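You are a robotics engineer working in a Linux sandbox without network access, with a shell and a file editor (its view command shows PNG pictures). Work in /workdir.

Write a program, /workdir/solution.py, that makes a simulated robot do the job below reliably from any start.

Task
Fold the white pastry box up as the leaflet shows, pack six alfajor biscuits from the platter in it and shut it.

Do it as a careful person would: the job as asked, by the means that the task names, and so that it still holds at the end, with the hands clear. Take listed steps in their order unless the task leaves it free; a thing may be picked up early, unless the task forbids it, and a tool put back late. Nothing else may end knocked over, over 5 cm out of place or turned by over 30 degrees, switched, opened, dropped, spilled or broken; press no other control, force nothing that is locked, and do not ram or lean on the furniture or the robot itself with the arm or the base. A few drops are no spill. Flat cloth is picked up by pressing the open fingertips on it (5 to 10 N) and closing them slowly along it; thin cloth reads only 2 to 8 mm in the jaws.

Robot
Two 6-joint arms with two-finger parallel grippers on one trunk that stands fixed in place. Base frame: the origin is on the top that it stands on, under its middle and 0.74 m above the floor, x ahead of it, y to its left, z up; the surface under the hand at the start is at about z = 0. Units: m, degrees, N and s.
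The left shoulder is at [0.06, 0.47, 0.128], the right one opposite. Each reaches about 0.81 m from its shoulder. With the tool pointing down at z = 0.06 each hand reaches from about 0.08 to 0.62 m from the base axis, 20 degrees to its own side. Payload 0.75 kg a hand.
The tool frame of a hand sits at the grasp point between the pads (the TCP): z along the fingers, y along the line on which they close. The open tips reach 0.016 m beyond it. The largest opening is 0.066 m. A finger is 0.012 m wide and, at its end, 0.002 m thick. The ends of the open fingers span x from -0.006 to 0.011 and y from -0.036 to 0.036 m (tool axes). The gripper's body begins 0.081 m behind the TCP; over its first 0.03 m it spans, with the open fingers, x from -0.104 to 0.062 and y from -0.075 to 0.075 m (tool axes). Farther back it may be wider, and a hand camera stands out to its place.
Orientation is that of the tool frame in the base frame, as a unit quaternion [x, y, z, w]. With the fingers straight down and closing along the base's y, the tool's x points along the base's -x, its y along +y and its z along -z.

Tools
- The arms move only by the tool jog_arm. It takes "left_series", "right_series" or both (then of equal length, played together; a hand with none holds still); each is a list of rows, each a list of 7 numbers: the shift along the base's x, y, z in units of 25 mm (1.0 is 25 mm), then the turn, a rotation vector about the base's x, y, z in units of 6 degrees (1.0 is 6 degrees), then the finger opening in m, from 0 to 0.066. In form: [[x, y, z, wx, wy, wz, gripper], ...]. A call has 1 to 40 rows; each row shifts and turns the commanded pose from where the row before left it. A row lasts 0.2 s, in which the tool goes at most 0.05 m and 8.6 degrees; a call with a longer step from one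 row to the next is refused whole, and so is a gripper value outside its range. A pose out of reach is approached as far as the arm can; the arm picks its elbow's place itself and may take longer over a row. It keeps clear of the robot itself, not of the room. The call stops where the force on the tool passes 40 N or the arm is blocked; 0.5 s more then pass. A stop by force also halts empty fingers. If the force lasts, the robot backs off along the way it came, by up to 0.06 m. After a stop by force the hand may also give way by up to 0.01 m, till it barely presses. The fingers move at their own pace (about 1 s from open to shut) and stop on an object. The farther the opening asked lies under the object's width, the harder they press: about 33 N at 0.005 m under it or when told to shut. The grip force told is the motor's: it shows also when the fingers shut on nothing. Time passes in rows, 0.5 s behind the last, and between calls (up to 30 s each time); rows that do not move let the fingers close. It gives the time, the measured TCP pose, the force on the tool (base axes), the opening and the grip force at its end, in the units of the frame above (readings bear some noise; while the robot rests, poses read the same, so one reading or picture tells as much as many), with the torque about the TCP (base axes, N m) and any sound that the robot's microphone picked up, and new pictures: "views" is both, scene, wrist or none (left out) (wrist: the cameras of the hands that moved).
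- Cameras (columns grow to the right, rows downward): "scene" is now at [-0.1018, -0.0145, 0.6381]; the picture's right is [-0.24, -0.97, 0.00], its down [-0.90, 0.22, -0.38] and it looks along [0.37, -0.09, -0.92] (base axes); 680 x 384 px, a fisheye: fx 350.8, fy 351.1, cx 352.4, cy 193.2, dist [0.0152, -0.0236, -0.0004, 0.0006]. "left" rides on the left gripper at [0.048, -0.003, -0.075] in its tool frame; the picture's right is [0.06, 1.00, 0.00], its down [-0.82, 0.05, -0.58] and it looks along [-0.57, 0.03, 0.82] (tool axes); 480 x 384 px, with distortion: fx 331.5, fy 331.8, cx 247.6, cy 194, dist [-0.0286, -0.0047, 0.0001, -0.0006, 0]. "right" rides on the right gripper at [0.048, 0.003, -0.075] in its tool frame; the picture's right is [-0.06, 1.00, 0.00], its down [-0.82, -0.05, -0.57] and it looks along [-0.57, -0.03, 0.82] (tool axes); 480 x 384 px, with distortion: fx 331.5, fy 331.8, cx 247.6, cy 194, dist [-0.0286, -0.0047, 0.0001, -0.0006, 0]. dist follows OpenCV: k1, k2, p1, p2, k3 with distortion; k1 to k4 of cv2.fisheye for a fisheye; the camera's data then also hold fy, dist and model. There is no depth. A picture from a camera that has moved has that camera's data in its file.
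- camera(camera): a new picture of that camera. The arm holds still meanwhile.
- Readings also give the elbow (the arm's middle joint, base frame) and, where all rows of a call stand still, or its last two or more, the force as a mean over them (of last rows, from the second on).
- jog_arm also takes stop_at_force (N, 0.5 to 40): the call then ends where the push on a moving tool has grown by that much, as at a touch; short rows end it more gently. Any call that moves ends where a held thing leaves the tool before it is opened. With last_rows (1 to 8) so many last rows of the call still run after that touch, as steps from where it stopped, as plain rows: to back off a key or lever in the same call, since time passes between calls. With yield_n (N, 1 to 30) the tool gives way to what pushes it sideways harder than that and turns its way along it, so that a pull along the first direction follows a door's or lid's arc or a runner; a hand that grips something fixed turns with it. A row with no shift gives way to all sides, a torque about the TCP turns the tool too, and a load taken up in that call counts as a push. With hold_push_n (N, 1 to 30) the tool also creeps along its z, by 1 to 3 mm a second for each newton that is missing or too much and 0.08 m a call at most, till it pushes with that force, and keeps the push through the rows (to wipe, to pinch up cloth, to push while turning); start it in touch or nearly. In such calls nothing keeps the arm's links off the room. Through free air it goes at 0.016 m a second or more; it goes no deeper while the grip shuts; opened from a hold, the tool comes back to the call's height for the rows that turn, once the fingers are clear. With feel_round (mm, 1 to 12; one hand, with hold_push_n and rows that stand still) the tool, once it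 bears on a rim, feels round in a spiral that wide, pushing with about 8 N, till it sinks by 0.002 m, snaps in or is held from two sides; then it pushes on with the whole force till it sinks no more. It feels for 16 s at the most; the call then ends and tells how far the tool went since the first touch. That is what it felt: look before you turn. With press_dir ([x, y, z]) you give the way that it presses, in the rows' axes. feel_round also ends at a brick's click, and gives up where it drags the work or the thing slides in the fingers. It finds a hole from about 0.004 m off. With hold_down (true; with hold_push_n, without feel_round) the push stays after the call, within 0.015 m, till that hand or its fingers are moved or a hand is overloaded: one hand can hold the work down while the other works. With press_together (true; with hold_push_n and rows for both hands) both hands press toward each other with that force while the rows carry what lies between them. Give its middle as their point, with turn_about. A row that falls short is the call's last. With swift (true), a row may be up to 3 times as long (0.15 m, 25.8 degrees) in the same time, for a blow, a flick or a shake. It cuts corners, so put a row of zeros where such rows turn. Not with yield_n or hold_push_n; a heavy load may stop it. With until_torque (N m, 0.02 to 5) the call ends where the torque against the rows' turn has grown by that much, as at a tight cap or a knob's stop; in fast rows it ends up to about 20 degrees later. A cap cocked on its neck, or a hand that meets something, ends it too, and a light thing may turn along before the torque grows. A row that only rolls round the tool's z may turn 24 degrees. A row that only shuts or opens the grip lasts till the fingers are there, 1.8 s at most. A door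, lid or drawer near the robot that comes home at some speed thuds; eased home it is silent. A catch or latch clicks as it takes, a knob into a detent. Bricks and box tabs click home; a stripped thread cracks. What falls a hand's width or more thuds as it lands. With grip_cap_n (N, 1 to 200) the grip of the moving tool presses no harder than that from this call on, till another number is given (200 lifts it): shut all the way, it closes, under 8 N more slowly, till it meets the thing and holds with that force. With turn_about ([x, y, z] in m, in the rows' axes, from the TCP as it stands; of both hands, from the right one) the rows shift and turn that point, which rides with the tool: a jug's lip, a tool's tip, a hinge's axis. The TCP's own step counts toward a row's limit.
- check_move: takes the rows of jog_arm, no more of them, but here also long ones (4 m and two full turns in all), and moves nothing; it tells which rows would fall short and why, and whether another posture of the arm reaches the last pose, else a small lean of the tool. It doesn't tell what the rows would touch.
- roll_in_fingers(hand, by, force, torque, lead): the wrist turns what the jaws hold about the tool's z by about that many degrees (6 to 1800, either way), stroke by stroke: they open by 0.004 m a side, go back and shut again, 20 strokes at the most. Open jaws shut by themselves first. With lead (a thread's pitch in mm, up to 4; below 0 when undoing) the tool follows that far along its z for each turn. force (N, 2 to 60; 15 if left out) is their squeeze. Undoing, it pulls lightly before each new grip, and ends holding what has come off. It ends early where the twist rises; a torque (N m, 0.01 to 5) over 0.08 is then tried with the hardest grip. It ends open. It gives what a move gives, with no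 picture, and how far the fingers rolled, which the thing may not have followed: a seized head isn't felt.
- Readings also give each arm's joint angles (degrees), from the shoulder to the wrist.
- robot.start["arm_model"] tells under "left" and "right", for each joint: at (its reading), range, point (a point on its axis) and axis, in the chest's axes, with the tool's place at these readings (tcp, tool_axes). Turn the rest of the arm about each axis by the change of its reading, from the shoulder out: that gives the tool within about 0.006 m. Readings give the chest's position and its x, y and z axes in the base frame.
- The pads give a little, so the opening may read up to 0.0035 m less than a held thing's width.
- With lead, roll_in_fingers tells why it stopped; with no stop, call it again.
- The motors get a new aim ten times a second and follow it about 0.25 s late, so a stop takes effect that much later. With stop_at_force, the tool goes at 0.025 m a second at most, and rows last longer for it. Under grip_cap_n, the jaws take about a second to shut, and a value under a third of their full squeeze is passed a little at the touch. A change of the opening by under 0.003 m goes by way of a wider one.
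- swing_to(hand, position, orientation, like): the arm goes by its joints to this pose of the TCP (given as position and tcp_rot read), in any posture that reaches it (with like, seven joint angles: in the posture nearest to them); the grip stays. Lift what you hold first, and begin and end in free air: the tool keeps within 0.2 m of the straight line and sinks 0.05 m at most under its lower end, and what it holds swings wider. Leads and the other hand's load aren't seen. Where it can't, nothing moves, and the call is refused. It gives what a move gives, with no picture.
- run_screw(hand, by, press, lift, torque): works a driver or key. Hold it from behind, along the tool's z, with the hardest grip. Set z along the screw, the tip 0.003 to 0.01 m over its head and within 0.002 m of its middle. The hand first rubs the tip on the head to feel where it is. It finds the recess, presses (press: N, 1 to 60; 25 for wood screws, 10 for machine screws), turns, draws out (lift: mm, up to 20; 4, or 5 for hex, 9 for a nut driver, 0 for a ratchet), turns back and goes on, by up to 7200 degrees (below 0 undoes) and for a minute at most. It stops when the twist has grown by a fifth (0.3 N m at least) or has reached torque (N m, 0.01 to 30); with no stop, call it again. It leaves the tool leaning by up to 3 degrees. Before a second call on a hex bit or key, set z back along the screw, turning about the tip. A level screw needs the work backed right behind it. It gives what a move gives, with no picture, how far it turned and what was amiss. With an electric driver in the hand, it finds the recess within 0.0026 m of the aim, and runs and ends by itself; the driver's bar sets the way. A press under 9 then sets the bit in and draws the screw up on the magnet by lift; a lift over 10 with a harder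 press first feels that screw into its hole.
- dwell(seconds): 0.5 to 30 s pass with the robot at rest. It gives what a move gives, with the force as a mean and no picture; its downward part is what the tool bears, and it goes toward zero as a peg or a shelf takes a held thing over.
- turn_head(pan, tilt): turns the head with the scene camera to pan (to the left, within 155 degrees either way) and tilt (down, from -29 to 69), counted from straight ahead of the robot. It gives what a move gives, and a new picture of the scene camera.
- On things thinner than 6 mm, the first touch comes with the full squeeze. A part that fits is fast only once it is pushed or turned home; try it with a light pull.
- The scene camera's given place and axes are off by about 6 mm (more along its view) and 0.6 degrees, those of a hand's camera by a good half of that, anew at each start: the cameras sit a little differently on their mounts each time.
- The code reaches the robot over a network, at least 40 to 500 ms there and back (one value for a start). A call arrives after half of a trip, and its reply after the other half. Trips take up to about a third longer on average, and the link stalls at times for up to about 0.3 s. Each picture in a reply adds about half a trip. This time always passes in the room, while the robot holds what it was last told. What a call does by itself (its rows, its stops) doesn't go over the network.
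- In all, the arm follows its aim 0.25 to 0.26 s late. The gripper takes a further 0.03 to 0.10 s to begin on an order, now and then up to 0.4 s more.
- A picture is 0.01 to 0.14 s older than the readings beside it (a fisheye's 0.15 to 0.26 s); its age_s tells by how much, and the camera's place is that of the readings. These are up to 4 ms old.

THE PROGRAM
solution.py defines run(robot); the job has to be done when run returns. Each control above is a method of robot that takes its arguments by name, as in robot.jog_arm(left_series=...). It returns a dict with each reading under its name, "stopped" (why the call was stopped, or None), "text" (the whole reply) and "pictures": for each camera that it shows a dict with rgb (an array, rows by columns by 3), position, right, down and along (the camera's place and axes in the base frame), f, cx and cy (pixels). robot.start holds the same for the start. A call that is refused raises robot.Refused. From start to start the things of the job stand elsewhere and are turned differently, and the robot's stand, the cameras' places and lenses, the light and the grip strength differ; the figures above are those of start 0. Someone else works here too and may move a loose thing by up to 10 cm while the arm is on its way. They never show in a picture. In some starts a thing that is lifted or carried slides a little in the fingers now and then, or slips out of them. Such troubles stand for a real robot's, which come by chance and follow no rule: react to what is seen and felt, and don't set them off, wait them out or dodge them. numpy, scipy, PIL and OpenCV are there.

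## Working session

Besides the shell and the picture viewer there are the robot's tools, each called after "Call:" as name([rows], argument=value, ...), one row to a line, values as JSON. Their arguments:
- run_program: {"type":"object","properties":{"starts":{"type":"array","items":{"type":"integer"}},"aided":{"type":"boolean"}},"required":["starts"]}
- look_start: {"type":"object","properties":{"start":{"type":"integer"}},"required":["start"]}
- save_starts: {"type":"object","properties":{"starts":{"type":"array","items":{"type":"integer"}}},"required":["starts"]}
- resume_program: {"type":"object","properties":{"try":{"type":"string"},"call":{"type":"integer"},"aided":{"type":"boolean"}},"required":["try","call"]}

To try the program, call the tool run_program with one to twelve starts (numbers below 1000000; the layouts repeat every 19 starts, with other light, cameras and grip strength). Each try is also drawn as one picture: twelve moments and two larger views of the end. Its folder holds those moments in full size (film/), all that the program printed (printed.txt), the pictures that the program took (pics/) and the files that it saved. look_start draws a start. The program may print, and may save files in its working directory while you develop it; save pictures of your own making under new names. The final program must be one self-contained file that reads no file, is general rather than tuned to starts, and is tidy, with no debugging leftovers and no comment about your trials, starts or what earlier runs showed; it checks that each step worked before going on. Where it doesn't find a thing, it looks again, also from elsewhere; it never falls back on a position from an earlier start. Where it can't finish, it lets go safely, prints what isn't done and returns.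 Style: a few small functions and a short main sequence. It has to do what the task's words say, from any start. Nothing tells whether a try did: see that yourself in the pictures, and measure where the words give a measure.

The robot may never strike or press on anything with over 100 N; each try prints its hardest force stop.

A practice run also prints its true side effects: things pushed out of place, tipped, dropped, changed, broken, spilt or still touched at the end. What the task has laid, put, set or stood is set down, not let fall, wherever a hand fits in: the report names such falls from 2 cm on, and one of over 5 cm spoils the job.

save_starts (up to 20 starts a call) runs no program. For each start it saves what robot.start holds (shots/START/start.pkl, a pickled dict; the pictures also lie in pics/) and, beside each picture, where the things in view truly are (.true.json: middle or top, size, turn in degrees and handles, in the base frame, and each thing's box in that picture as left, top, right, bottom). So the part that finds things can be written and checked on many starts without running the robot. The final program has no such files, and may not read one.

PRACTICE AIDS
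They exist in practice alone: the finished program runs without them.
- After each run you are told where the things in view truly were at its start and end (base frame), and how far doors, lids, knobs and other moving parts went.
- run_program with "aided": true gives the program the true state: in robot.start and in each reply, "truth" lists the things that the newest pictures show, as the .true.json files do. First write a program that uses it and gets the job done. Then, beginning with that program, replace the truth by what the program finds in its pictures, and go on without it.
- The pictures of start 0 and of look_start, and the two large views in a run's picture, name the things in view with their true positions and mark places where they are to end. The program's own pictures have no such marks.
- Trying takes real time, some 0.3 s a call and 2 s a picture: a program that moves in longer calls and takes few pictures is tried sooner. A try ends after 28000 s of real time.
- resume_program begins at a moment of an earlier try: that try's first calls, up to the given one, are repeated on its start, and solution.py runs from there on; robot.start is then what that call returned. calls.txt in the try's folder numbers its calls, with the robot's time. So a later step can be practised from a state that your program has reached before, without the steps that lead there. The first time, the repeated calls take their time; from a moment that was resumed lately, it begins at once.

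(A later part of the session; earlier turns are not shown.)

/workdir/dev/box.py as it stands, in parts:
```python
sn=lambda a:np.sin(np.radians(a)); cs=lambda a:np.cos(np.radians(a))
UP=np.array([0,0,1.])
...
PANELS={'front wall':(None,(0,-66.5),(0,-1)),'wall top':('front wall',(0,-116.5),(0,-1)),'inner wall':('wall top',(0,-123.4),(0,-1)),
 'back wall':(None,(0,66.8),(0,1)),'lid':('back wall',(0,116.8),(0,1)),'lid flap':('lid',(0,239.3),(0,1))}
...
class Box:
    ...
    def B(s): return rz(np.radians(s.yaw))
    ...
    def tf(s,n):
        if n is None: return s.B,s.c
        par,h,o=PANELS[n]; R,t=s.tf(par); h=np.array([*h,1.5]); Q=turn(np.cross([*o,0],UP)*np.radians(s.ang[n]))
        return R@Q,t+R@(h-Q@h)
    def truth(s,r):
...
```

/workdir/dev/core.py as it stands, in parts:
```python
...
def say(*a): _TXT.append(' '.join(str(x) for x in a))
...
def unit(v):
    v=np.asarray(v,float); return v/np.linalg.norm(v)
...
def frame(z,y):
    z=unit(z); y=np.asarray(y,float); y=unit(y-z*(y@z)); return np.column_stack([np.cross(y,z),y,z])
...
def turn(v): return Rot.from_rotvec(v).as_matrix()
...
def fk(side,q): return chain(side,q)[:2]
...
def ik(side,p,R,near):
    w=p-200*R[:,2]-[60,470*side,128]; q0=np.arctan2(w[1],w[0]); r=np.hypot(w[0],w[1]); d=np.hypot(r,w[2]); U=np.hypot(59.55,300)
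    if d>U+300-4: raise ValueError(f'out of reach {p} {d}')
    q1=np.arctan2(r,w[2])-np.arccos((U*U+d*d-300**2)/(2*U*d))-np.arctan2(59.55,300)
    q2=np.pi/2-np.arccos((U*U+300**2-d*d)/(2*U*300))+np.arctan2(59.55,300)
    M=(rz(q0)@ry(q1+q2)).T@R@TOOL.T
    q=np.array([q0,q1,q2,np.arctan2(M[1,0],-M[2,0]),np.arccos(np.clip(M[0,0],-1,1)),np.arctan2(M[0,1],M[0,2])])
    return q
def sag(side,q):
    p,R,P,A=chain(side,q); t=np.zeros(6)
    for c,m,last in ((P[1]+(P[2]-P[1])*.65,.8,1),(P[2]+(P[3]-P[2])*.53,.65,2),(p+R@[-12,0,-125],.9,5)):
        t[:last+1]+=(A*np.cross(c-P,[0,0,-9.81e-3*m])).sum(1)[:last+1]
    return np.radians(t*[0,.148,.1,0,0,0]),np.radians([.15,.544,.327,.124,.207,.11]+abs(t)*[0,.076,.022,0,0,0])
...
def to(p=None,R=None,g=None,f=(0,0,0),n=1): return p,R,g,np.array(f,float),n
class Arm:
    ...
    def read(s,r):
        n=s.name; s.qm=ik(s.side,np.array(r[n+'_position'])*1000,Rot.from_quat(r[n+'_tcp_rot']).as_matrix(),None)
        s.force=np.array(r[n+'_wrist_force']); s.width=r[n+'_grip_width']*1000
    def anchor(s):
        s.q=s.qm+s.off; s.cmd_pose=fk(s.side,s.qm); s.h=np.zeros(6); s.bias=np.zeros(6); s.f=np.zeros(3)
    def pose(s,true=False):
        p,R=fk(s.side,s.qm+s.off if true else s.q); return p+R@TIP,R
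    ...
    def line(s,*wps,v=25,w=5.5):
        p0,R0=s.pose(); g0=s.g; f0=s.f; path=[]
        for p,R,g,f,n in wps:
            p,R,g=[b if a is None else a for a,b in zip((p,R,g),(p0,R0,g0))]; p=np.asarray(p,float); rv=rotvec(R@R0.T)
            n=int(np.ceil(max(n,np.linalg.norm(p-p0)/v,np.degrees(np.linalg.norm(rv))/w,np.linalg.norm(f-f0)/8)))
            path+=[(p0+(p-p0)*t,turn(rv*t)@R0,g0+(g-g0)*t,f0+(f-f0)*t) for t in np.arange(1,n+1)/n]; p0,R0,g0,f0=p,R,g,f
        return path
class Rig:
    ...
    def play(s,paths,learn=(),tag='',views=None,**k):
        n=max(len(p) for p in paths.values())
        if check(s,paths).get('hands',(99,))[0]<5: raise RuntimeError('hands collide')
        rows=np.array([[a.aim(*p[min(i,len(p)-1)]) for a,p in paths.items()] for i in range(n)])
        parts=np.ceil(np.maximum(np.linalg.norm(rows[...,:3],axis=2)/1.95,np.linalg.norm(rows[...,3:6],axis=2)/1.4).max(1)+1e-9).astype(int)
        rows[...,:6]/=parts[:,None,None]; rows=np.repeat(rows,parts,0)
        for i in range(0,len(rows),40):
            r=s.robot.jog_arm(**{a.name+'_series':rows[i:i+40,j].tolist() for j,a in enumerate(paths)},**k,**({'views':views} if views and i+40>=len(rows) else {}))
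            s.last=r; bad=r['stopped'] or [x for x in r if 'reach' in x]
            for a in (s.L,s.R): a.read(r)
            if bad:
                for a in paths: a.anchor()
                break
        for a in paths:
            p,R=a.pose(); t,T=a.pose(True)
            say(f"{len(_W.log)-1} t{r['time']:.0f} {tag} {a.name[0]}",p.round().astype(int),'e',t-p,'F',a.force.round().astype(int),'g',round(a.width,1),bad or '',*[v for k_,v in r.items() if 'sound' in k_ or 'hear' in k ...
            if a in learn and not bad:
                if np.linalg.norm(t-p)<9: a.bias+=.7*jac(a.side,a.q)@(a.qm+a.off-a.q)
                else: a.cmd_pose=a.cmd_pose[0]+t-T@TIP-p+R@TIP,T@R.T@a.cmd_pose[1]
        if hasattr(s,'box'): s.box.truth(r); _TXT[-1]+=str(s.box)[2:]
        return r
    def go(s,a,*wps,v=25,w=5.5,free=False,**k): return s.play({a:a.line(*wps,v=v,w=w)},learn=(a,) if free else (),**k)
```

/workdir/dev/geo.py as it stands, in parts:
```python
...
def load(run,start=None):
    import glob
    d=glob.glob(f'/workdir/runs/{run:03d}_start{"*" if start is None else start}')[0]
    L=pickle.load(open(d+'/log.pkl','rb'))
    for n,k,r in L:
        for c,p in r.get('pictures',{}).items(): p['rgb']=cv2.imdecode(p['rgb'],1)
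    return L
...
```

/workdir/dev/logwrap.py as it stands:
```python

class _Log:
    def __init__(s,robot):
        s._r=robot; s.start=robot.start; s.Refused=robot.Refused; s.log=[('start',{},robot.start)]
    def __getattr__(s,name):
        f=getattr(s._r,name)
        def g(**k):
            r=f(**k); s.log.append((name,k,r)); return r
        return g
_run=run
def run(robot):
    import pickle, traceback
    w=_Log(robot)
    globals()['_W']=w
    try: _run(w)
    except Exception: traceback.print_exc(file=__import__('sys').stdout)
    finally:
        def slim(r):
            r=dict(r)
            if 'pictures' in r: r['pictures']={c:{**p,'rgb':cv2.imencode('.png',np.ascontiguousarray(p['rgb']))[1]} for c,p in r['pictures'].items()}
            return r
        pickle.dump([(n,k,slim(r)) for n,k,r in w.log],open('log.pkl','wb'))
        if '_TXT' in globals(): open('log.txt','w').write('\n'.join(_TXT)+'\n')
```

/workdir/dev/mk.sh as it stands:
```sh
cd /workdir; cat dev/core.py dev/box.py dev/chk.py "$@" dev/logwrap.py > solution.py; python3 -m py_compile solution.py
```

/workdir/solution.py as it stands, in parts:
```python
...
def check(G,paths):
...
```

```bash
cd /workdir; for i in 2 3 4 5; do echo "--- e$i"; sed -n '/^def run/,$p' dev/e$i.py | cut -c1-220; done; for r in 012 013 014; do echo == $r; (cat runs/${r}_start12/log.txt 2>/dev/null || cat runs/${r}_start12/printed.txt) | cut -c1-150 | head -42; done
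```

```text
--- e2
def run(robot):
    G=Rig(robot); L,R=G.L,G.R
    R.off=np.radians([-0.67,-0.25,0.56,0.89,0.02,2.36]); L.off=np.radians([0.24,-0.19,-0.36,-1.17,0.41,-1.66])
    for a in (L,R): a.q=a.qm+a.off
    B=rz(np.radians(174)); c=np.array([250,-77,0.]); W=lambda *p:c+B@np.array(p,float)
    robot.turn_head(pan=-10,tilt=62)
    sn=lambda a:np.sin(np.radians(a)); cs=lambda a:np.cos(np.radians(a))
    H=B@frame([0,sn(40),-cs(40)],[-1,0,0])
    if H[2,0]>0: H=H@np.diag([-1,-1,1])
    tilt=25
    T=B@frame([sn(25),0,-cs(25)],[1,0,0])
    if T[1,0]<0: T=T@np.diag([-1,-1,1])
    inw=T[:,1]*np.sign(T[:,1]@B[:,0])
    F=lambda x,z,g=66:W(x,0,z)+inw*g/2
    G.play({L:L.line((W(60,-60,120),H,20)),R:R.line((F(-152,80),T,66))},learn=(L,R))
    G.play({L:L.line((W(60,-20,20),H,0)),R:R.line((F(-152,15),T,66))},learn=(L,R))
    G.play({L:L.line((W(60,-20,10),H,0,2)),R:R.line((F(-152,7),T,66,2))},learn=(L,R))
    G.play({L:L.line((W(60,-20,6),H,0,2)),R:R.line((F(-152,3),T,66,2))},learn=(R,))
    G.go(L,(W(60,-20,-5),H,0,2),free=False)
    def ang(n):
        for x in G.last['truth']:
            if x['name']=='white pastry box '+n: return x['now']
    def box():
        for x in G.last['truth']:
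            if x['name']=='white pastry box': c[:2]=np.array(x['centre'][:2])*1000
    done=False
    for pre in (12,16,20):
        z=2*sn(tilt)-3; box()
        G.go(R,(F(-150,20),T,66),(F(-146,6),T,66,3),tag=f'tilt {tilt} {pre}')
        G.go(R,(F(-146,z),T,66,3),(F(-139.4+pre,z),T,66,3),free=False,tag='push'); G.state(cam=None)
        for a in (5,12,20,30,42):
            G.go(R,(F(-89-(50.4-pre)*cs(a),z+50*sn(a)-pre*sn(a)*.3),T,66,1),free=False,tag=f'lift {a}'); G.state(cam=None)
            if a>5 and abs(ang('left side'))<2: break
        else: done=True; break
    if not done: return
    G.go(R,(F(-140,45),T,66),tag='rel',free=False,views='wrist');G.state(cam=None)
    robot.dwell(seconds=5); G.state()
    g=66
    for a in (45,60,75,90,105,120,135):
        # outer finger's tip pushes the panel's outer face
        G.go(R,(F(-150,45),T,66),(F(-150,4),T,66),tag='reset')
        pts=[(F(-89-38*cs(b)-3*sn(b),3+38*sn(b)-3*cs(b)),T,66,1) for b in np.arange(10,a+1,5)]
        G.go(R,*pts,free=False,tag=f'fold {a}'); G.state(cam=None)
        G.go(R,*pts[::-3],(F(-150,6),T,66),free=False,tag=f'rel {a}'); G.state(cam=None)
    robot.dwell(seconds=20); G.state()
--- e3
def run(robot):
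    G=Rig(robot); L,R=G.L,G.R; X=G.box=Box(); W=X.W
    R.off=np.radians([-0.67,-0.25,0.56,0.89,0.02,2.36]); L.off=np.radians([0.24,-0.19,-0.36,-1.17,0.41,-1.66])
    for a in (L,R): a.q=a.qm+a.off
    X.truth(robot.turn_head(pan=-20,tilt=66))
    def ori(z,y,cam):
        T=X.B@frame(z,y)
        return T if T[:,0]@X.B@cam>0 else T@np.diag([-1,-1,1])
    H=ori([0,sn(25),-cs(25)],[1,0,0],[0,-1,0])
    def crease(s,name,caps,tilt=10,top=178,hold=0):
        T=ori([-s*sn(tilt),0,-cs(tilt)],[1,0,0],[0,1,0]); inw=T[:,1]*np.sign(T[:,1]@X.B[:,0])*-s
        F=lambda x,z,g=66:W(s*x,30,z)+inw*g/2
        G.play({L:L.line((W(-s*35,-200,110),H,40)),R:R.line((W(0,100,130),T,66),(F(146,80),T,66))},learn=(L,R))
        G.play({L:L.line((W(-s*35,-35,80),H,40),(W(-s*35,-35,10),H,40,4)),R:R.line((F(146,7),T,66))},learn=(L,R))
        G.go(L,(W(-s*35,-35,-2),H,40,2),free=False)
        for cap in caps:
            G.go(R,(F(146,7),T,66,2))
            G.go(R,(F(143,-1),T,66,2),free=False,tag='down')
            p=R.pose()[0]
            G.play({R:[(p,T,0)]},grip_cap_n=cap,tag=f'close {cap}')
            for dz in (5,15,30,42):
                G.play({R:R.line((p+[0,0,dz],T,0,2))},tag=f'lift{dz}')
                if dz>10 and X.ang[name]<3: break
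            G.play({R:R.line((p+[0,0,42],T,0))+[(p+[0,0,42],T,66)]*2},grip_cap_n=200,tag='open')
            if X.ang[name]>10: break
        else: return
        T=ori([-s*sn(20),0,-cs(20)],[1,0,0],[0,1,0])
        G.go(R,(W(s*160,30,70),T,0),(W(s*155,30,5),T,0),tag='behind')
        arc=lambda b,r=38,o=3.5:W(s*(89+r*cs(b)+o*sn(b)),30,1.5+r*sn(b)-o*cs(b))
        G.go(R,(W(s*135,30,5),T,0),*[(arc(b),T,0) for b in range(20,91,10)],free=False,tag='90')
        G.go(R,*[(arc(b),T,0) for b in range(100,151,10)],free=False,tag='150')
        for b in (165,175,185,195):
            if b<=top: G.go(R,(arc(b,o=2),T,0,2),free=False,tag=f'{b}')
        if hold: robot.dwell(seconds=hold)
        G.go(R,*[(arc(b,o=6),T,0) for b in range(160,69,-15)],(arc(70,90),T,0),tag='rel',views='scene')
    crease(-1,'left side',(2,3,5),top=195)
    G.go(L,(L.pose()[0]+[0,0,70],None,None),(W(35,-200,110),H,40))
    crease(1,'right side',(3,2,5),top=175,hold=25)
--- e4
def run(robot):
    G=Rig(robot); L,R=G.L,G.R; X=G.box=Box(); W=X.W
    R.off=np.radians([-0.67,-0.25,0.56,0.89,0.02,2.36]); L.off=np.radians([0.24,-0.19,-0.36,-1.17,0.41,-1.66])
    for a in (L,R): a.q=a.qm+a.off
    X.truth(robot.turn_head(pan=-20,tilt=66))
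    def ori(z,y,cam):
        T=X.B@frame(z,y)
        return T if T[:,0]@X.B@cam>0 else T@np.diag([-1,-1,1])
    H=ori([0,sn(25),-cs(25)],[1,0,0],[0,-1,0])
    def hold(x):
        G.go(L,(W(x,-35,80),H,40),(W(x,-35,10),H,40,4)); G.go(L,(W(x,-35,-2),H,40,2),free=False)
    def finger(p,d,tilt,cam):
        "outer fingertip at local p, pointing along d"
        d=np.array([*d,0.]); T=ori(d*sn(tilt)-UP*cs(tilt),d,cam); inw=T[:,1]*np.sign(T[:,1]@X.B@d)
        return W(*p)+UP*2*sn(tilt)+inw*33,T,66
    G.play({L:L.line((W(-35,-200,110),H,40)),R:R.line((W(0,100,130),ori([0,0,-1],[1,0,0],[0,1,0]),66),finger((150,30,60),(-1,0),20,[0,1,0]))},learn=(L,R))
    hold(-35)
    f=lambda u,z,t:finger((139.4-u,30,z),(-1,0),t,[0,1,0])
    for tilt,roll in ((30,0),(40,0),(50,0),(45,1)):
        G.go(R,f(-10,20,20),(*f(-8,5,20),3),tag=f'== {tilt} {roll}')
        G.go(R,(*f(-6,-1.5,20),2),(*f(12,-1.5,20),3),(*f(13,3.5,20),1),(*f(-8,3.5,20),2),free=False,tag='nudge')
        t=10 if roll else tilt
        G.go(R,f(-10,8,t),(*f(-8,5,t),2))
        G.go(R,(*f(-6,-2.5,t),2),(*f(8,-2.5,t),3),free=False,tag='wedge')
        if roll: G.go(R,f(8,-2.5,tilt),free=False,tag='roll')
        G.go(R,(*f(18,-2.5,tilt),3),free=False,tag='wedge')
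        G.go(R,(*f(18,5,tilt),2),free=False,tag='up')
        G.go(R,(*f(-10,5,tilt),3),free=False,tag='out')
    # ear
    f=lambda a,pre,t=20:finger((118,63.2+(58.8-pre)*cs(a),-1.5+58.8*sn(a)-.3*pre*sn(a)),(0,-1),t,[1,0,0])
    G.go(R,(R.pose()[0]+UP*50,None,None),f(40,-30),f(8,-10),(*f(6,-8),2),tag='ear')
    G.go(R,(*f(0,-6),2),(*f(0,12),3),free=False,tag='push')
    for a in (8,20,35,50): G.go(R,(*f(a,12),2),free=False,tag=f'{a}')
    G.go(R,f(50,-20),free=False,views='wrist')
--- e5
def run(robot):
    G=Rig(robot); L,R=G.L,G.R; X=G.box=Box(); W=X.W
    R.off=np.radians([-0.67,-0.25,0.56,0.89,0.02,2.36]); L.off=np.radians([0.24,-0.19,-0.36,-1.17,0.41,-1.66])
    for a in (L,R): a.q=a.qm+a.off
    X.truth(robot.turn_head(pan=-20,tilt=66))
    def ori(z,y,cam):
        T=X.B@frame(z,y)
        return T if T[:,0]@X.B@cam>0 else T@np.diag([-1,-1,1])
    H=ori([0,sn(25),-cs(25)],[1,0,0],[0,-1,0])
    def hold(x):
        G.go(L,to(W(x,-20,80),H,40),to(W(x,-20,10),n=4),free=True); G.go(L,to(W(x,-20,3),n=2),to(f=(0,0,-22)),tag='hold')
    def crease(s,name,forces,top=178,wait=0):
        d=X.B@[-s,0,0]; tilt=12
        T=ori([-s*sn(tilt),0,-cs(tilt)],[1,0,0],[0,1,0]); inw=T[:,1]*np.sign(T[:,1]@d)
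        F=lambda x,z:W(s*x,10,z)+inw*33
        G.play({L:L.line(to(W(-s*35,-200,110),H,40)),R:R.line(to(W(0,100,130),T,66),to(F(146,80)))},learn=(L,R))
        hold(-s*35)
        for P in forces:
            G.go(R,to(F(146,40),T,66),to(F(146,7),n=3),free=True)
            G.go(R,to(F(144,0),f=(0,0,-3),n=2),to(F(139.4,0),f=(0,0,-3),n=2),to(f=d*P-UP*3,n=2),tag=f'push {P}')
            G.go(R,*[to(F(89+50.4*cs(a),50.4*sn(a)),f=d*(P*cs(a)+m*sn(a))+UP*(m*cs(a)-P*sn(a))) for a,m in ((6,2),(15,3),(26,4),(38,4),(48,4))],tag='lift')
            G.go(R,to(F(89+50.4*cs(48),50.4*sn(48)),n=2),to(F(150,45)),tag='rel')
            if X.ang[name]>10: break
        else: return
        T=ori([-s*sn(20),0,-cs(20)],[1,0,0],[0,1,0])
        G.go(R,to(W(s*160,10,50),T,0),to(W(s*155,10,6)),tag='behind',free=True)
        arc=lambda b,r=38,o=3.5:W(s*(89+r*cs(b)+o*sn(b)),10,1.5+r*sn(b)-o*cs(b))
        push=lambda b,F=4,**k:to(arc(b,**k),f=F*(d*sn(b)+UP*cs(b)))
        G.go(R,to(W(s*135,10,6)),*[push(b) for b in range(20,91,10)],tag='90')
        G.go(R,*[push(b) for b in range(100,151,10)],tag='150')
        for b in (165,175,185,195):
            if b<=top: G.go(R,push(b,o=2),tag=f'{b}')
        if wait: robot.dwell(seconds=wait)
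        G.go(R,*[to(arc(b,o=6)) for b in range(160,69,-15)],to(arc(70,90)),tag='rel',views='scene')
    crease(-1,'left side',(12,15,18),top=195)
    G.go(L,to(n=3),to(L.pose()[0]+[0,0,70]),to(W(35,-200,110),H,40))
    crease(1,'right side',(12,15,18),top=175,wait=25)
    G.go(L,to(n=3),to(L.pose()[0]+[0,0,70]),to(W(35,-200,110),H,40))
== 012
2 t6.5  l [197. -11. 120.] err [ 0.1  2.  -4. ] [0.9 0.1 0. ] F [-3.9  8.9 -0.3] g 20.5   
2 t6.5  r [371. -90.  94.] err [-0.3 -0.5 -3.3] [0.1 0.1 0.2] F [-11.8 -11.9  -3.4] g 66.0   
3 t8.4  l [192. -51.  20.] err [-0.5  0.8 -0.9] [ 0.1  0.  -0.2] F [-2.4  9.6  2.1] g 0.0   
3 t8.4  r [371. -90.  29.] err [-0.8 -0.1 -1.6] [-0.4  0.  -0.2] F [1.4 1.8 3.2] g 66.0   
4 t9.7  l [192. -51.  10.] err [-0.3 -1.6  0.7] [-0.4 -0.4 -0.1] F [ 2.  -2.6  4.2] g 0.0   
4 t9.7  r [371. -90.  21.] err [-0.7  0.6 -0.2] [ 0.1 -0.   0.4] F [1.2 1.9 3.9] g 66.0   
5 t11.0  l [192. -51.   6.] err [-1.4 -0.8  1.1] [-0.1  0.2 -0.1] F [-0.4  1.9  5.1] g 0.0   
5 t11.0  r [371. -90.  17.] err [-0.9 -0.4  0.3] [0.1 0.2 0.1] F [1.2 2.2 3.5] g 66.0   
6 t12.3  l [192. -51.  -5.] err [-1.1 -4.1 11.9] [-1.3  0.1 -0.2] F [-1.1  2.4 13.1] g 0.0   
7 t14.0 tilt 25 12 r [366. -92.  20.] err [ 1.3 -0.6 -2.6] [-0.1 -0.  -0.5] F [4.8 3.2 2.5] g 66.0   
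8 t16.1 push r [348. -90.  12.] err [10.1 -4.1  3. ] [ 0.  -0.6 -0.8] F [17.9  9.1 -1.9] g 66.0   
   STATE  box [0.25, -0.081, 0.002] 174.0 tilt 0
9 t17.2 lift 5 r [348. -90.  16.] err [2.5 0.6 2.2] [ 0.1 -0.4 -0. ] F [-0.2  1.4 -4.6] g 66.0   
   STATE  box [0.25, -0.081, 0.002] 173.0 tilt 0
10 t18.2 lift 12 r [347. -90.  21.] err [1.8 0.3 1.3] [ 0.1 -0.1  0.1] F [ 0.1 -0.8 -4.4] g 66.0   
   STATE  box [0.25, -0.081, 0.002] 173.0 tilt 0
11 t20.1 tilt 25 16 r [365. -93.  20.] err [ 0.9 -0.   1.7] [ 0.1  0.1 -0. ] F [1.4 1.9 4.2] g 66.0   
12 t22.2 push r [343. -91.  12.] err [12.8 -5.8  2.6] [-0.1 -1.3 -1.2] F [19.4  8.7 -1.2] g 66.0   
   STATE  box [0.248, -0.083, 0.002] 172.0 tilt 0
13 t23.3 lift 5 r [343. -91.  16.] err [12.7 -5.9  0.6] [-0.2 -1.3 -1.2] F [ 7.8 -1.2 -5.8] g 66.0   
   STATE  box [0.247, -0.083, 0.002] 172.0 tilt 0; left side=1.3
14 t24.4 lift 12 r [342. -91.  21.] err [12.3 -5.8  0.4] [-0.2 -1.3 -1.1] F [ 8.  -1.8 -5.8] g 66.0   
   STATE  box [0.247, -0.083, 0.002] 172.0 tilt 0; left side=6.1
15 t25.5 lift 20 r [341. -91.  27.] err [12.3 -6.4 -0.2] [-0.3 -1.1 -1.3] F [ 7.3 -1.4 -6.5] g 66.0   
   STATE  box [0.247, -0.084, 0.002] 172.0 tilt 0; left side=12.3
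16 t26.6 lift 30 r [338. -90.  34.] err [-0.3  0.4  0.2] [0.  0.1 0.1] F [ 3.6  4.5 -3.5] g 66.0   
   STATE  box [0.247, -0.084, 0.002] 172.0 tilt 0
17 t28.5 tilt 25 20 r [362. -96.  20.] err [0.4 0.2 0.7] [ 0.   0.  -0.1] F [2.5 1.3 3.3] g 66.0   
18 t30.6 push r [336. -93.  12.] err [15.8 -8.3  2.4] [ 0.2 -1.7 -1.7] F [20.   7.2 -1.8] g 66.0   
   STATE  box [0.244, -0.086, 0.002] 170.0 tilt 0
19 t31.7 lift 5 r [336. -93.  16.] err [15.9 -7.6  2. ] [-0.1 -1.6 -1.9] F [ 9.9 -2.7 -5.2] g 66.0   
   STATE  box [0.244, -0.086, 0.002] 170.0 tilt 0; left side=2.6
20 t32.8 lift 12 r [335. -93.  21.] err [15.5 -7.9  1.4] [-0.1 -1.6 -1.6] F [10.3 -1.9 -6.5] g 66.0   
   STATE  box [0.244, -0.086, 0.002] 170.0 tilt 0; left side=7.4
21 t33.9 lift 20 r [334. -93.  27.] err [15.4 -8.   0.8] [-0.1 -1.5 -1.7] F [10.3 -3.7 -6.4] g 66.0   
   STATE  box [0.244, -0.086, 0.002] 170.0 tilt 0; left side=13.2
22 t34.9 lift 30 r [332. -93.  34.] err [15.3 -7.6  1. ] [-0.1 -1.7 -1.6] F [16.8  4.8 -4.4] g 66.0   
   STATE  box [0.244, -0.086, 0.002] 170.0 tilt 0; left side=22.2
23 t36.1 lift 42 r [328. -93.  41.] err [13.3 -7.   3.2] [ 0.2 -1.5 -1.5] F [15.7  5.5 -1.4] g 66.0   
   STATE  box [0.244, -0.086, 0.002] 170.0 tilt 0; left side=34.9
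24 t37.4 rel r [356. -96.  59.] err [-0.6  0.3 -0.3] [ 0.3 -0.3  0.2] F [-10.2  -9.4  -1.3] g 66.0   
   STATE  box [0.243, -0.086, 0.002] 170.0 tilt 0; left side=12.6
== 013
2 t7.0  l [244. -36.  70.] e [-1.3  2.7 -4.2] F [-5.  9.  1.] g 50.5 
2 t7.0  r [363. -98.  91.] e [-0.7  0.1 -3.4] F [-10. -11.  -3.] g 66.0  BOX [250.3 -77. ] 174.2 t0 
3 t8.7  l [243. -46.  10.] e [ 1.1 -1.4  0.3] F [ 2. -1.  3.] g 50.5 
3 t8.7  r [364. -99.  18.] e [-1.  -0.3 -1.3] F [1. 2. 3.] g 66.0  BOX [250.3 -77. ] 174.2 t0 
4 t10.0 down l [243. -46.   1.] e [ 0.7 -2.1  6.3] F [ 2. -0. 10.] g 50.5 
4 t10.0 down r [362. -98.  10.] e [ 0.9 -0.5  1.8] F [3. 1. 9.] g 65.7  BOX [250.6 -78. ] 174.3 t0 
5 t17.1 close r [362. -98.  10.] e [-0.2 -0.4 -2.3] F [-3. -3.  2.] g 0.0  BOX [246.2 -78.9] 173.1 t0 
6 t18.4 lift5 r [362. -98.  15.] e [ 0.3  0.  -0.6] F [-0. -1. -6.] g 0.0  BOX [246.2 -78.9] 173.1 t0 
7 t19.7 lift15 r [362. -98.  25.] e [ 0.9  0.8 -0.6] F [ 1. -0. -6.] g 0.0  BOX [246.2 -78.9] 173.1 t0 
8 t21.0 lift30 r [362. -98.  40.] e [ 1.   0.5 -0.3] F [ 0.  0. -6.] g 0.0  BOX [246.2 -78.9] 173.1 t0 
9 t22.3 lift42 r [362. -98.  52.] e [1.  0.6 0.1] F [-0. -1. -6.] g 0.0  BOX [246.2 -78.9] 173.1 t0 
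10 t25.0 open r [362. -98.  52.] e [1.7 0.7 3.7] F [ 2.  2. -3.] g 66.0  BOX [246.2 -78.9] 173.1 t0 
11 t26.9 behind r [ 399. -107.    5.] e [0.4 0.  0.8] F [2. 0. 3.] g 0.0  BOX [246.2 -78.9] 173.1 t0 
12 t29.0  l [261. -40.  70.] e [-23.2  -5.7   4. ] F [-18.   4.  -3.] g 50.5 
12 t29.0  r [131. -75.  91.] e [181.3 -38.1 -53.2] F [29.  5. -4.] g 32.9  BOX [246.2 -76.8] 173.1 t0 
== 014
2 t7.3  l [236. 126. 110.] e [ 0.   0.5 -3.2] F [-5.  8. -1.] g 39.7 
2 t7.3  r [ 360. -118.   86.] e [-1.3 -0.9 -3.1] F [-8. -9. -3.] g 66.0  BOX [250.1 -76.8] 174.1 t0 
3 t10.5  l [219. -38.  10.] e [0.1 0.6 0.1] F [ 2. -3.  3.] g 39.7 
3 t10.5  r [ 360. -119.   13.] e [ 0.3 -0.4 -1.5] F [-0.  2.  3.] g 66.0  BOX [250.3 -77. ] 174.2 t0 
4 t11.8  l [219. -39.  -2.] e [ 0.5 -2.6  7.9] F [ 1. -1. 12.] g 39.7  BOX [250.7 -79.6] 173.9 t0 
5 t13.1  r [ 360. -122.   13.] e [ 0.2 -0.1 -0.3] F [ 8. 10. -1.] g 66.0  BOX [250.7 -79.6] 173.9 t0 
6 t14.4 down r [ 357. -121.    5.] e [ 0.4 -0.5  1.2] F [ 5.  3. 11.] g 65.7  BOX [250.7 -79.6] 173.9 t0 
7 t20.3 close 2 r [ 357. -121.    5.] e [ 2.8 -0.5 -0.1] F [6. 2. 8.] g 52.1  BOX [250.7 -79.6] 173.9 t0 
8 t22.3 lift5 r [ 357. -121.   10.] e [0.6 0.9 1.5] F [ 6.  6. -3.] g 41.5  BOX [250.7 -79.8] 173.9 t0 LS=1.0
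9 t23.6 lift15 r [ 357. -121.   20.] e [0.1 1.2 0.8] F [ 2.  2. -6.] g 20.5  BOX [250.7 -79.8] 173.9 t0 LS=1.0
10 t26.1 open r [ 357. -121.   47.] e [0.4 1.1 2.2] F [ 2.  2. -4.] g 66.0  BOX [250.8 -80. ] 174.0 t0 LS=1.0
11 t27.4  r [ 361. -122.   13.] e [-0.2  0.2  0.7] F [2. 2. 4.] g 66.0  BOX [250.8 -80. ] 174.0 t0 LS=1.0
12 t28.9 down r [ 358. -121.    5.] e [ 0.7 -0.4  1.4] F [ 2. -1.  6.] g 66.0  BOX [250.8 -80. ] 174.0 t0 LS=1.0
13 t34.8 close 3 r [ 358. -121.    5.] e [ 5.2 -4.1 -1. ] F [ 4. -2.  4.] g 41.2  BOX [248.9 -80.9] 173.0 t0 LS=1.0
14 t36.7 lift5 r [ 358. -121.   10.] e [ 6.7 -4.3  0.1] F [ 6. -1. -6.] g 37.8  BOX [248.7 -81. ] 172.9 t0 LS=8.1
15 t38.0 lift15 r [ 358. -121.   20.] e [ 6.4 -5.5 -4.1] F [ 4. -2. -9.] g 34.4  BOX [248.  -81.3] 172.6 t0 LS=14.8
16 t39.8 lift30 r [ 358. -121.   35.] e [1.4 0.7 1.9] F [-0.  1. -5.] g 17.7  BOX [248.1 -81.6] 172.6 t0 
17 t42.1 open r [ 358. -121.   47.] e [0.2 0.1 1.2] F [ 0. -0. -6.] g 66.0  BOX [248.1 -81.6] 172.6 t0 
18 t43.4  r [ 357. -127.   13.] e [-0.3 -0.1  1.4] F [1. 2. 4.] g 66.0  BOX [248.1 -81.6] 172.6 t0 
19 t44.7 down r [ 354. -127.    5.] e [ 0.6 -0.   1. ] F [ 3.  2. 11.] g 65.7  BOX [248.1 -81.6] 172.6 t0 
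20 t51.1 close 5 r [ 354. -127.    5.] e [ 7.2 -5.9 -1.8] F [ 4. -4.  3.] g 33.8  BOX [244.9 -82.9] 171.1 t0 
21 t52.9 lift5 r [ 354. -127.   10.] e [1.1 0.1 0.5] F [ 1. -0. -5.] g 23.2  BOX [244.9 -82.9] 171.1 t0 LS=1.5
22 t54.2 lift15 r [ 354. -127.   20.] e [ 0.5  0.8 -0.9] F [ 2.  1. -5.] g 0.0  BOX [244.9 -82.9] 171.1 t0 LS=1.5
23 t56.7 open r [ 354. -127.   47.] e [0.2 0.7 0.1] F [ 2.  2. -5.] g 66.0  BOX [244.9 -82.9] 171.1 t0 LS=1.5
24 t59.6  l [241. 120. 110.] e [-0.6 -2.1 -0.1] F [ 5. -9.  0.] g 39.7  BOX [244.8 -81. ] 171.0 t0 LS=1.5
25 t63.2  l [311. 111. 110.] e [ 0.4  1.3 -0.5] F [-8.  6. -1.] g 39.7 
25 t63.2  r [128. -93.  86.] e [ 0.6 -0.8 -0.2] F [-0. -8. -0.] g 66.0  BOX [244.7 -80.9] 171.0 t0 LS=1.5
26 t66.3  l [285. -52.  10.] e [ 0.1  1.2 -0.1] F [ 3. -4.  4.] g 39.7 
26 t66.3  r [128. -93.  13.] e [-1.1 -0.7 -0.7] F [-1.  0.  4.] g 66.0  BOX [244.9 -80.9] 171.1 t0 LS=1.5
27 t67.6  l [285. -52.  -2.] e [-0.8 -1.5  8.3] F [-3.  7. 12.] g 39.7  BOX [244.9 -82.9] 171.1 t0 LS=1.5
28 t68.9  r [128. -95.  13.] e [0.5 0.8 0.3] F [ 1. 10. -2.] g 66.0  BOX [244.8 -83.6] 170.9 t0 LS=1.5
29 t70.2 down r [131. -96.   5.] e [-0.7  0.4  3. ] F [-2.  2. 15.] g 65.7  BOX [245.  -83.9] 171.0 t0 LS=1.5
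30 t76.1 close 3 r [131. -96.   5.] e [-5.3  0.9  0.5] F [-6. -4.  7.] g 41.5  BOX [246.  -83.9] 171.0 t0 LS=1.5
31 t77.9 lift5 r [131. -96.  10.] e [-0.3  0.5  2.2] F [-0.  1. -4.] g 33.5  BOX [247.  -84.5] 171.2 t0 LS=1.5 RS=1.2
32 t79.7 lift15 r [131. -96.  20.] e [1. 1. 1.] F [ 1. -0. -5.] g 4.0  BOX [247.  -84.6] 171.2 t0 LS=1.5 RS=1.2
33 t82.4 open r [131. -96.  47.] e [0.3 1.1 0.2] F [-1.  2. -5.] g 66.0  BOX [247.  -84.6] 171.2 t0 LS=1.5 RS=1.2
34 t83.8  r [130. -97.  13.] e [ 0.4 -1.4 -0.9] F [ 0. -1.  4.] g 66.0  BOX [247.  -84.6] 171.2 t0 LS=1.5 RS=1.2
35 t85.0 down r [133. -98.   5.] e [-1.5 -1.   3.1] F [-4. -5. 13.] g 66.0  BOX [247.  -84.6] 171.2 t0 LS=1.5 RS=1.1
36 t91.0 close 2 r [133. -98.   5.] e [-3.8  0.4  1.2] F [-5. -3. 10.] g 47.7  BOX [247.  -84.6] 171.2 t0 LS=1.5 RS=1.0
37 t92.2 lift5 r [133. -98.  10.] e [-3.6  0.9 -1.2] F [-3. -1. -8.] g 47.4  BOX [247.  -84.6] 171.2 t0 LS=1.5 RS=3.7
38 t94.0 lift15 r [133. -98.  20.] e [-0.5  2.   0.4] F [ 1.  2. -5.] g 34.4  BOX [248. -85.] 171.6 t0 LS=1.5
39 t96.8 open r [133. -98.  47.] e [0.7 1.7 2.2] F [ 0.  5. -4.] g 66.0  BOX [248. -85.] 171.6 t0 LS=1.5
```

```bash
cd /workdir; cat > dev/ops.py <<'EOF'
FLIP=np.diag([-1,-1,1])
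class Job(Rig):
    def ori(s,d,tilt,y,lump):
        "tool leaning by tilt, pointing along d (box axes), closing along y, camera lump toward lump"
        T=frame(unit([*d,0])*sn(tilt)-UP*cs(tilt),[*y,0])
        return s.box.B@(T if T[:,0]@[*lump,0]<0 else T@FLIP)
    def way(s,a): return 1 if a is s.F else -1
    def other(s,a): return s.F if a is s.K else s.K
    def over(s,a,p,T,g,z=100):
        "by way of height z to p"
        q=a.pose()[0]
        s.go(a,to([q[0],q[1],max(z,q[2])]),to([p[0],p[1],z],T,g),to(p,n=4),free=True)
    def hold(s,a,x,y,force=20,lean=25,g=40,z=3):
        W=s.box.W; H=s.ori((0,s.way(a)),lean,(1,0),(0,-s.way(a)))
        s.over(a,W(x,y,z+7),H,g); s.go(a,to(W(x,y,z),n=2),to(f=(0,0,-force)),tag='hold')
    def up(s,a,z=100):
        p=a.pose()[0]; s.go(a,*([to(n=2)] if a.f.any() else []),to([p[0],p[1],max(z,p[2])]),free=True)
    def away(s,a):
        s.up(a); s.go(a,to(s.box.W(0,-200*s.way(a),130),s.ori((0,s.way(a)),20,(1,0),(0,-s.way(a))),40),free=True)
    def hinge(s,n,along=0):
        "point on the hinge of panel n, its outward and upward directions when unfolded"
        par,h,o=PANELS[n]; R,t=s.box.tf(par); o=np.array([*o,0.])
        return R@(np.array([*h,1.5])+along*abs(np.cross(o,UP)))+t,R@o,R[:,2]
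    def peel(s,a,n,L,P,M,top,lump,along=0,tilt=12,brace=.5):
        h,o,u=s.hinge(n,along); d=-(s.box.B.T@o)[:2]; T=s.ori(d,tilt,d,lump); mid=T[:,1]*np.sign(-T[:,1]@o)*33; b=s.other(a); f0=b.f
        at=lambda r,z:h+o*r+u*(z-1.5)+mid
        s.over(a,at(L+7,7),T,66)
        s.go(a,to(at(L+5,0),f=-3*u,n=2),to(at(L,0),f=-3*u,n=2))
        s.play({a:a.line(to(f=-o*P-u*3,n=4)),b:b.line(to(f=f0+o*P*brace,n=4))},tag=f'push {P}')
        s.go(a,*[to(at(L*cs(b),L*sn(b)),f=-o*(P*cs(b)+M*sn(b))+u*(M*cs(b)-P*sn(b))) for b in np.linspace(0,top,5)[1:]],tag='peel')
        s.play({a:a.line(to(n=4),to(at(L+10,L*sn(top)))),b:b.line(to(f=f0,n=4))},tag='rel')
    def arc(s,n,T,along=0,pad=(5.75,2)):
        h,o,u=s.hinge(n,along)
        def at(b,r,F=0,gap=0):
            nrm=u*cs(b)-o*sn(b)
            return to(h+r*(o*cs(b)+u*sn(b))-nrm*(1.5+gap+abs(nrm@T[:,:2])@pad),T,0,f=F*nrm)
        return at
    def fold(s,a,n,L,T,top,F=4,along=0,back=45):
        h,o,u=s.hinge(n,along); at=s.arc(n,T,along)
        s.over(a,h+o*(L+10)+5*u,T,0)
        s.go(a,to(h+o*(L+6)-u,f=-2*u,n=2),to(h+o*(L-4)-u,f=-2*u-3*o,n=2),tag='under')
        s.go(a,*[at(b,L-min(12,2+b/3),F) for b in range(15,91,15)],tag='90')
        if top>90: s.go(a,*[at(b,L-12,F) for b in np.linspace(90,top,6)[1:]],tag=f'{top}')
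        s.go(a,*[at(b,L-12,gap=3) for b in np.linspace(top,back,6)[1:]],tag='back')
        s.box.ang[n]=.547*top-4.4; s.box.truth(s.last)
    def ear(s,a,n,top=175):
        T=s.ori((0,s.way(a)),12,(1,0),(0,-s.way(a))); at=s.arc(n,T,along=6*np.sign(PANELS[n][1][0]),pad=(8,6)); b0=s.box.ang[n]
        s.over(a,at(b0-5,36,gap=6)[0],T,0)
        s.go(a,*[at(b,36,2) for b in np.linspace(b0,top,13)],tag=n)
        s.go(a,*[at(b,36,gap=3) for b in np.linspace(top,70,6)[1:]],tag='back')
        s.box.ang[n]=.547*top-4.4; s.box.truth(s.last)
    def look(s):
        s.box.truth(s.robot.camera(camera='scene')); say(s.box)
def setup(robot):
    G=Job(robot); L,R=G.L,G.R; X=G.box=Box(); G.F,G.K=L,R
    R.off=np.radians([-0.67,-0.25,0.56,0.89,0.02,2.36]); L.off=np.radians([0.24,-0.19,-0.36,-1.17,0.41,-1.66])
    for a in (L,R): a.q=a.qm+a.off
    X.truth(robot.turn_head(pan=-20,tilt=66))
    return G,X,X.W,L,R
def sides(G,top):
    F,K,X=G.F,G.K,G.box
    for s,n in ((-1,'left side'),(1,'right side')):
        G.hold(F,-20*s,-15)
        for P in (18,20,22):
            G.peel(K,n,50.4,P,4,26,(0,1),along=5)
            if X.ang[n]>4 or FAKE: break
        else: raise RuntimeError('no lift')
        G.fold(K,n,50.4,G.ori((-s,0),20,(1,0),(0,1)),top,along=35)
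        G.away(K)
    G.away(F); G.look()
def ears(G):
    for a,w in ((G.F,'front'),(G.K,'back')):
        b=G.other(a)
        for s,n in ((-1,'left'),(1,'right')):
            G.hold(b,-25*s,30*G.way(a),force=16,g=30)
            G.ear(a,f'{n} {w} ear'); G.away(a)
        G.away(b); G.look()
EOF
cat > dev/fake.py <<'EOF'
"offline stand-in for the robot: follows commands; used to check clearances of a plan"
import sys,os,pickle,importlib.util,numpy as np
os.environ['FAKE']='1'
spec=importlib.util.spec_from_file_location('sol','/workdir/solution.py'); S=importlib.util.module_from_spec(spec); spec.loader.exec_module(S)
class Fake:
    Refused=RuntimeError
    def __init__(s,start):
        s.start=start; s.r={k:v for k,v in start.items() if k!='pictures'}; s.first=True
        s.cmd={n:(np.array(start[n+'_position'])*1000,S.Rot.from_quat(start[n+'_tcp_rot']).as_matrix()) for n in ('left','right')}
    def jog_arm(s,**k):
        r=s.r=dict(s.r); r['truth']=[]; r['stopped']=None
        for n,sd in (('left',1),('right',-1)):
            if n+'_series' in k:
                p,R=s.cmd[n]
                for w in k[n+'_series']: p=p+25*np.array(w[:3]); R=S.turn(np.radians(w[3:6])*6)@R
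                s.cmd[n]=p,R; q=S.ik(sd,p,R,None); p,R=S.fk(sd,q+S.sag(sd,q)[0]); N=len(k[n+'_series'])
                r[n+'_position']=p/1000; r[n+'_tcp_rot']=S.Rot.from_matrix(R).as_quat(); r[n+'_grip_width']=w[6]
        r['time']+=.2*N+.7; return r
    def turn_head(s,**k): return {**s.r,'truth':s.truth}
    def __getattr__(s,n): return lambda **k:{**s.r,'truth':[]}
import geo
st=int(sys.argv[1]) if len(sys.argv)>1 else 12
f=Fake(pickle.load(open(f'/workdir/shots/{st}/start.pkl','rb'))); f.truth=list(geo.truth(st).values())
os.chdir('/tmp'); S.run(f)
L=S._TXT
for i,l in enumerate(L):
    if '!!' in l: print(l,'  <<',L[i+1][:40] if i+1<len(L) else '')
print(L[-1][:200],'time',f.r['time'])
EOF
python3 - <<'EOF'
import re
s=open('/workdir/dev/core.py').read()
s=s.replace("_TXT=[]","import os\nFAKE='FAKE' in os.environ\n_TXT=[]")
s=s.replace("""                for a in paths: a.anchor()
                break""","""                for a in (s.L,s.R): a.anchor()
                break""")
s=s.replace("""_TXT[-1]+=str(s.box)[2:]
        return r""","""_TXT[-1]+=s.box.news()
        if bad: raise RuntimeError(bad)
        return r""")
s=s.replace("if check(s,paths).get('hands',(99,))[0]<5:","if check(s,paths).get('hands',(99,))[0]<5 and not FAKE:")
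open('/workdir/dev/core.py','w').write(s)
s=open('/workdir/dev/box.py').read()
s+='''    def news(s):
        now={'c':f'B {s.c[0]:.0f} {s.c[1]:.0f} {s.yaw:.0f}','t':f'tilt{getattr(s,"tilt",0)}',**{n:''.join(w[0] for w in n.split()).upper()+f'={a:.0f}' for n,a in s.ang.items()}}
        old=getattr(s,'_old',now); s._old=now
        return ' | '+' '.join(v for k,v in now.items() if v.replace('-0','0')!=old[k].replace('-0','0'))
'''
open('/workdir/dev/box.py','w').write(s)
EOF
cat > dev/e7.py <<'EOF'
def run(robot):
    G,X,W,F,K=setup(robot)
    G.away(F); G.away(K)
    sides(G,140); ears(G)
EOF
bash dev/mk.sh dev/ops.py dev/e7.py; python3 dev/fake.py
```

```text
   !! hands 12@14/15   << 8 t19  r [363 -93  14] e [ -3.   -1.1 -1
   !! hands 8@3/4   << 9 t20  r [356 -93   7] e [ 2.8  2.6 15.9
   !! hands 8@0/4   << 10 t22 push 18 r [356 -93   7] e [-21.  
   !! hands 10@0/4   << 11 t23 peel r [351 -92  29] e [-20.3  10
   !! hands 15@0/5   << 12 t25 rel r [366 -94  29] e [4.9 0.3 3.
   !! r lim6 -5@8/15, r jump -356@8/15, hands 12@14/15   << 22 t47  r [136 -70  14] e [-0.2 -2.6 -9.
   !! hands 8@3/4, r lim6 4@3/4   << 23 t48  r [143 -71   7] e [ 1.8 -1.5 -1.
   !! r lim6 4@0/4, hands 8@0/4   << 24 t50 push 18 r [143 -71   7] e [21.7 -
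   !! r lim6 2@3/4, hands 10@0/4   << 25 t51 peel r [148 -71  29] e [22.2  0.5
   !! r lim6 2@0/5, hands 15@0/5   << 26 t53 rel r [133 -70  29] e [-0.   6.9 
   !! r lim6 1@2/9   << 27 t55  r [ 98 -96   6] e [0.7 0.  0.9] 
   !! r lim6 -2@2/9, r jump -354@3/9   << 33 t66  r [ 230 -276  130] e [-0.9 -3.9 
   !! r lim6 3@7/12   << 63 t130  r [ 126 -163   27] e [ 0.3 -1.4
   B 250 -77 174.2 LS=72.18 LFE=91.325 LBE=91.325 RS=72.18 RFE=91.325 RBE=91.325 time 142.0
```

```bash
cd /workdir; sed -i 's/(1,0),(0,-s.way(a)))/(1,0),(0,s.way(a)))/g; s/G.hold(F,-20\*s,-15)/G.hold(F,-50*s,-15)/; s/G.peel(K,n,50.4,P,4,26,(0,1),along=5)/G.peel(K,n,50.4,P,4,26,(0,-1),along=5)/; s/G.ori((-s,0),20,(1,0),(0,1)),top/G.ori((-s,0),20,(1,0),(0,-1)),top/; s/G.hold(b,-25\*s,30/G.hold(b,-52*s,30/' dev/ops.py; bash dev/mk.sh dev/ops.py dev/e7.py; python3 dev/fake.py
```

```text
   B 250 -77 174.2 LS=72.18 LFE=91.325 LBE=91.325 RS=72.18 RFE=91.325 RBE=91.325 time 144.6
```

Call:
run_program(starts=[12], aided=true)

```text
start 12: the program ran to its end; ended at 132 s after 57 calls; force stops 1, the hardest at 40 N; side effects: wj box right front ear is still touched; picture: runs/019_start12/film.png
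truly, at the start (base frame, m): white pastry box middle [0.25, -0.077, 0.002], turned 174.0 degrees; alfajor biscuit middle [0.224, 0.169, 0.017], turned 106.0 degrees; white pastry box inside top [0.25, -0.078, 0.003], turned 174.0 degrees; alfajor biscuit middle [0.141, 0.234, 0.017], turned -104.0 degrees; alfajor biscuit middle [0.149, 0.161, 0.017], turned -154.0 degrees; alfajor biscuit middle [0.298, 0.177, 0.017], turned 6.0 degrees; alfajor biscuit middle [0.291, 0.25, 0.017], turned 56.0 degrees; alfajor biscuit middle [0.216, 0.242, 0.017], turned 156.0 degrees; white pastry box left lid wing middle [0.334, -0.268, 0.002], turned to 0.0 degrees (shut 90.0, open 0.0); white pastry box lid flap middle [0.223, -0.336, 0.002], turned to 0.0 degrees (shut 90.0, open 0.0); white pastry box lid middle [0.232, -0.254, 0.002], turned to -0.0 degrees (shut 90.0, open 0.0); platter middle [0.22, 0.206, 0.006], turned 96.0 degrees; white pastry box left back ear middle [0.354, -0.179, 0.002], turned to 0.0 degrees (shut 90.0, open 0.0); white pastry box back wall middle [0.241, -0.168, 0.002], turned to -0.0 degrees (shut 90.0, open 0.0); white pastry box right lid wing middle [0.129, -0.246, 0.002], turned to 0.0 degrees (shut 90.0, open 0.0); white pastry box left side middle [0.364, -0.089, 0.002], turned to -0.0 degrees (shut 90.0, open 0.0)
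truly, at the end (base frame, m): white pastry box middle [0.292, -0.106, 0.002], turned 169.0 degrees; alfajor biscuit middle [0.224, 0.169, 0.017], turned 106.0 degrees; white pastry box inside top [0.292, -0.108, 0.003], turned 169.0 degrees; alfajor biscuit middle [0.141, 0.234, 0.017], turned -104.0 degrees; alfajor biscuit middle [0.149, 0.161, 0.017], turned -154.0 degrees; alfajor biscuit middle [0.298, 0.177, 0.017], turned 6.0 degrees; alfajor biscuit middle [0.291, 0.25, 0.017], turned 56.0 degrees; alfajor biscuit middle [0.216, 0.242, 0.017], turned 156.0 degrees; white pastry box right front ear middle [0.222, 0.0, 0.027], turned to 10.5 degrees (shut 90.0, open 0.0); white pastry box left side middle [0.389, -0.124, 0.025], turned to 68.4 degrees (shut 90.0, open 0.0); white pastry box back wall middle [0.275, -0.197, 0.002], turned to -0.1 degrees (shut 90.0, open 0.0); white pastry box right side middle [0.2, -0.089, 0.026], turned to 78.9 degrees (shut 90.0, open 0.0); white pastry box left back ear middle [0.372, -0.214, 0.025], turned to -1.2 degrees (shut 90.0, open 0.0); white pastry box front wall middle [0.309, -0.016, 0.002], turned to 0.0 degrees (shut 90.0, open 0.0); white pastry box wall top middle [0.314, 0.012, 0.002], turned to 1.1 degrees (shut 90.0, open 0.0); white pastry box inner wall middle [0.319, 0.039, 0.003], turned to 1.1 degrees (shut 90.0, open 0.0)
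truly, parts that move: white pastry box left lid wing turns from 90 (shut) to 0 (open) degrees: 0 at the start, 0 to 0 on the way, 0 at the end; white pastry box lid flap turns from 90 (shut) to 0 (open) degrees: 0 at the start, 0 to 0 on the way, -0 at the end; white pastry box lid turns from 90 (shut) to 0 (open) degrees: -0 at the start, -0.1 to -0 on the way, -0 at the end; white pastry box left back ear turns from 90 (shut) to 0 (open) degrees: 0 at the start, -1.2 to 0 on the way, -1.2 at the end; white pastry box back wall turns from 90 (shut) to 0 (open) degrees: -0 at the start, -0.1 to 0.3 on the way, -0.1 at the end; white pastry box right lid wing turns from 90 (shut) to 0 (open) degrees: 0 at the start, 0 to 0.1 on the way, 0.1 at the end; white pastry box left side turns from 90 (shut) to 0 (open) degrees: -0 at the start, -0 to 134.8 on the way, 68.4 at the end; white pastry box inner wall turns from 90 (shut) to 0 (open) degrees: -0 at the start, -0 to 1.2 on the way, 1.1 at the end
Traceback (most recent call last):
  File "solution.py", line 268, in run
    try: _run(w)
         ~~~~^^^
  File "solution.py", line 253, in run
    sides(G,140); ears(G)
                  ~~~~^^^
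  File "solution.py", line 248, in ears
    G.ear(a,f'{n} {w} ear'); G.away(a)
    ~~~~~^^^^^^^^^^^^^^^^^^
  File "solution.py", line 221, in ear
    s.go(a,*[at(b,36,2) for b in np.linspace(b0,top,13)],tag=n)
    ~~~~^^^^^^^^^^^^^^^^^^^^^^^^^^^^^^^^^^^^^^^^^^^^^^^^^^^^^^^
  File "solution.py", line 92, in go
    def go(s,a,*wps,v=25,w=5.5,free=False,**k): return s.play({a:a.line(*wps,v=v,w=w)},learn=(a,) if free else (),**k)
                                                       ~~~~~~^^^^^^^^^^^^^^^^^^^^^^^^^^^^^^^^^^^^^^^^^^^^^^^^^^^^^^^^^
  File "solution.py", line 90, in play
    if bad: raise RuntimeError(bad)
            ^^^^^^^^^^^^^^^^^^^^^^^
RuntimeError: stopped in row 11 (left hand): the force on the tool passed its limit at 40 N (the readings are from after the stop); the commanded pose is now the measured one
```

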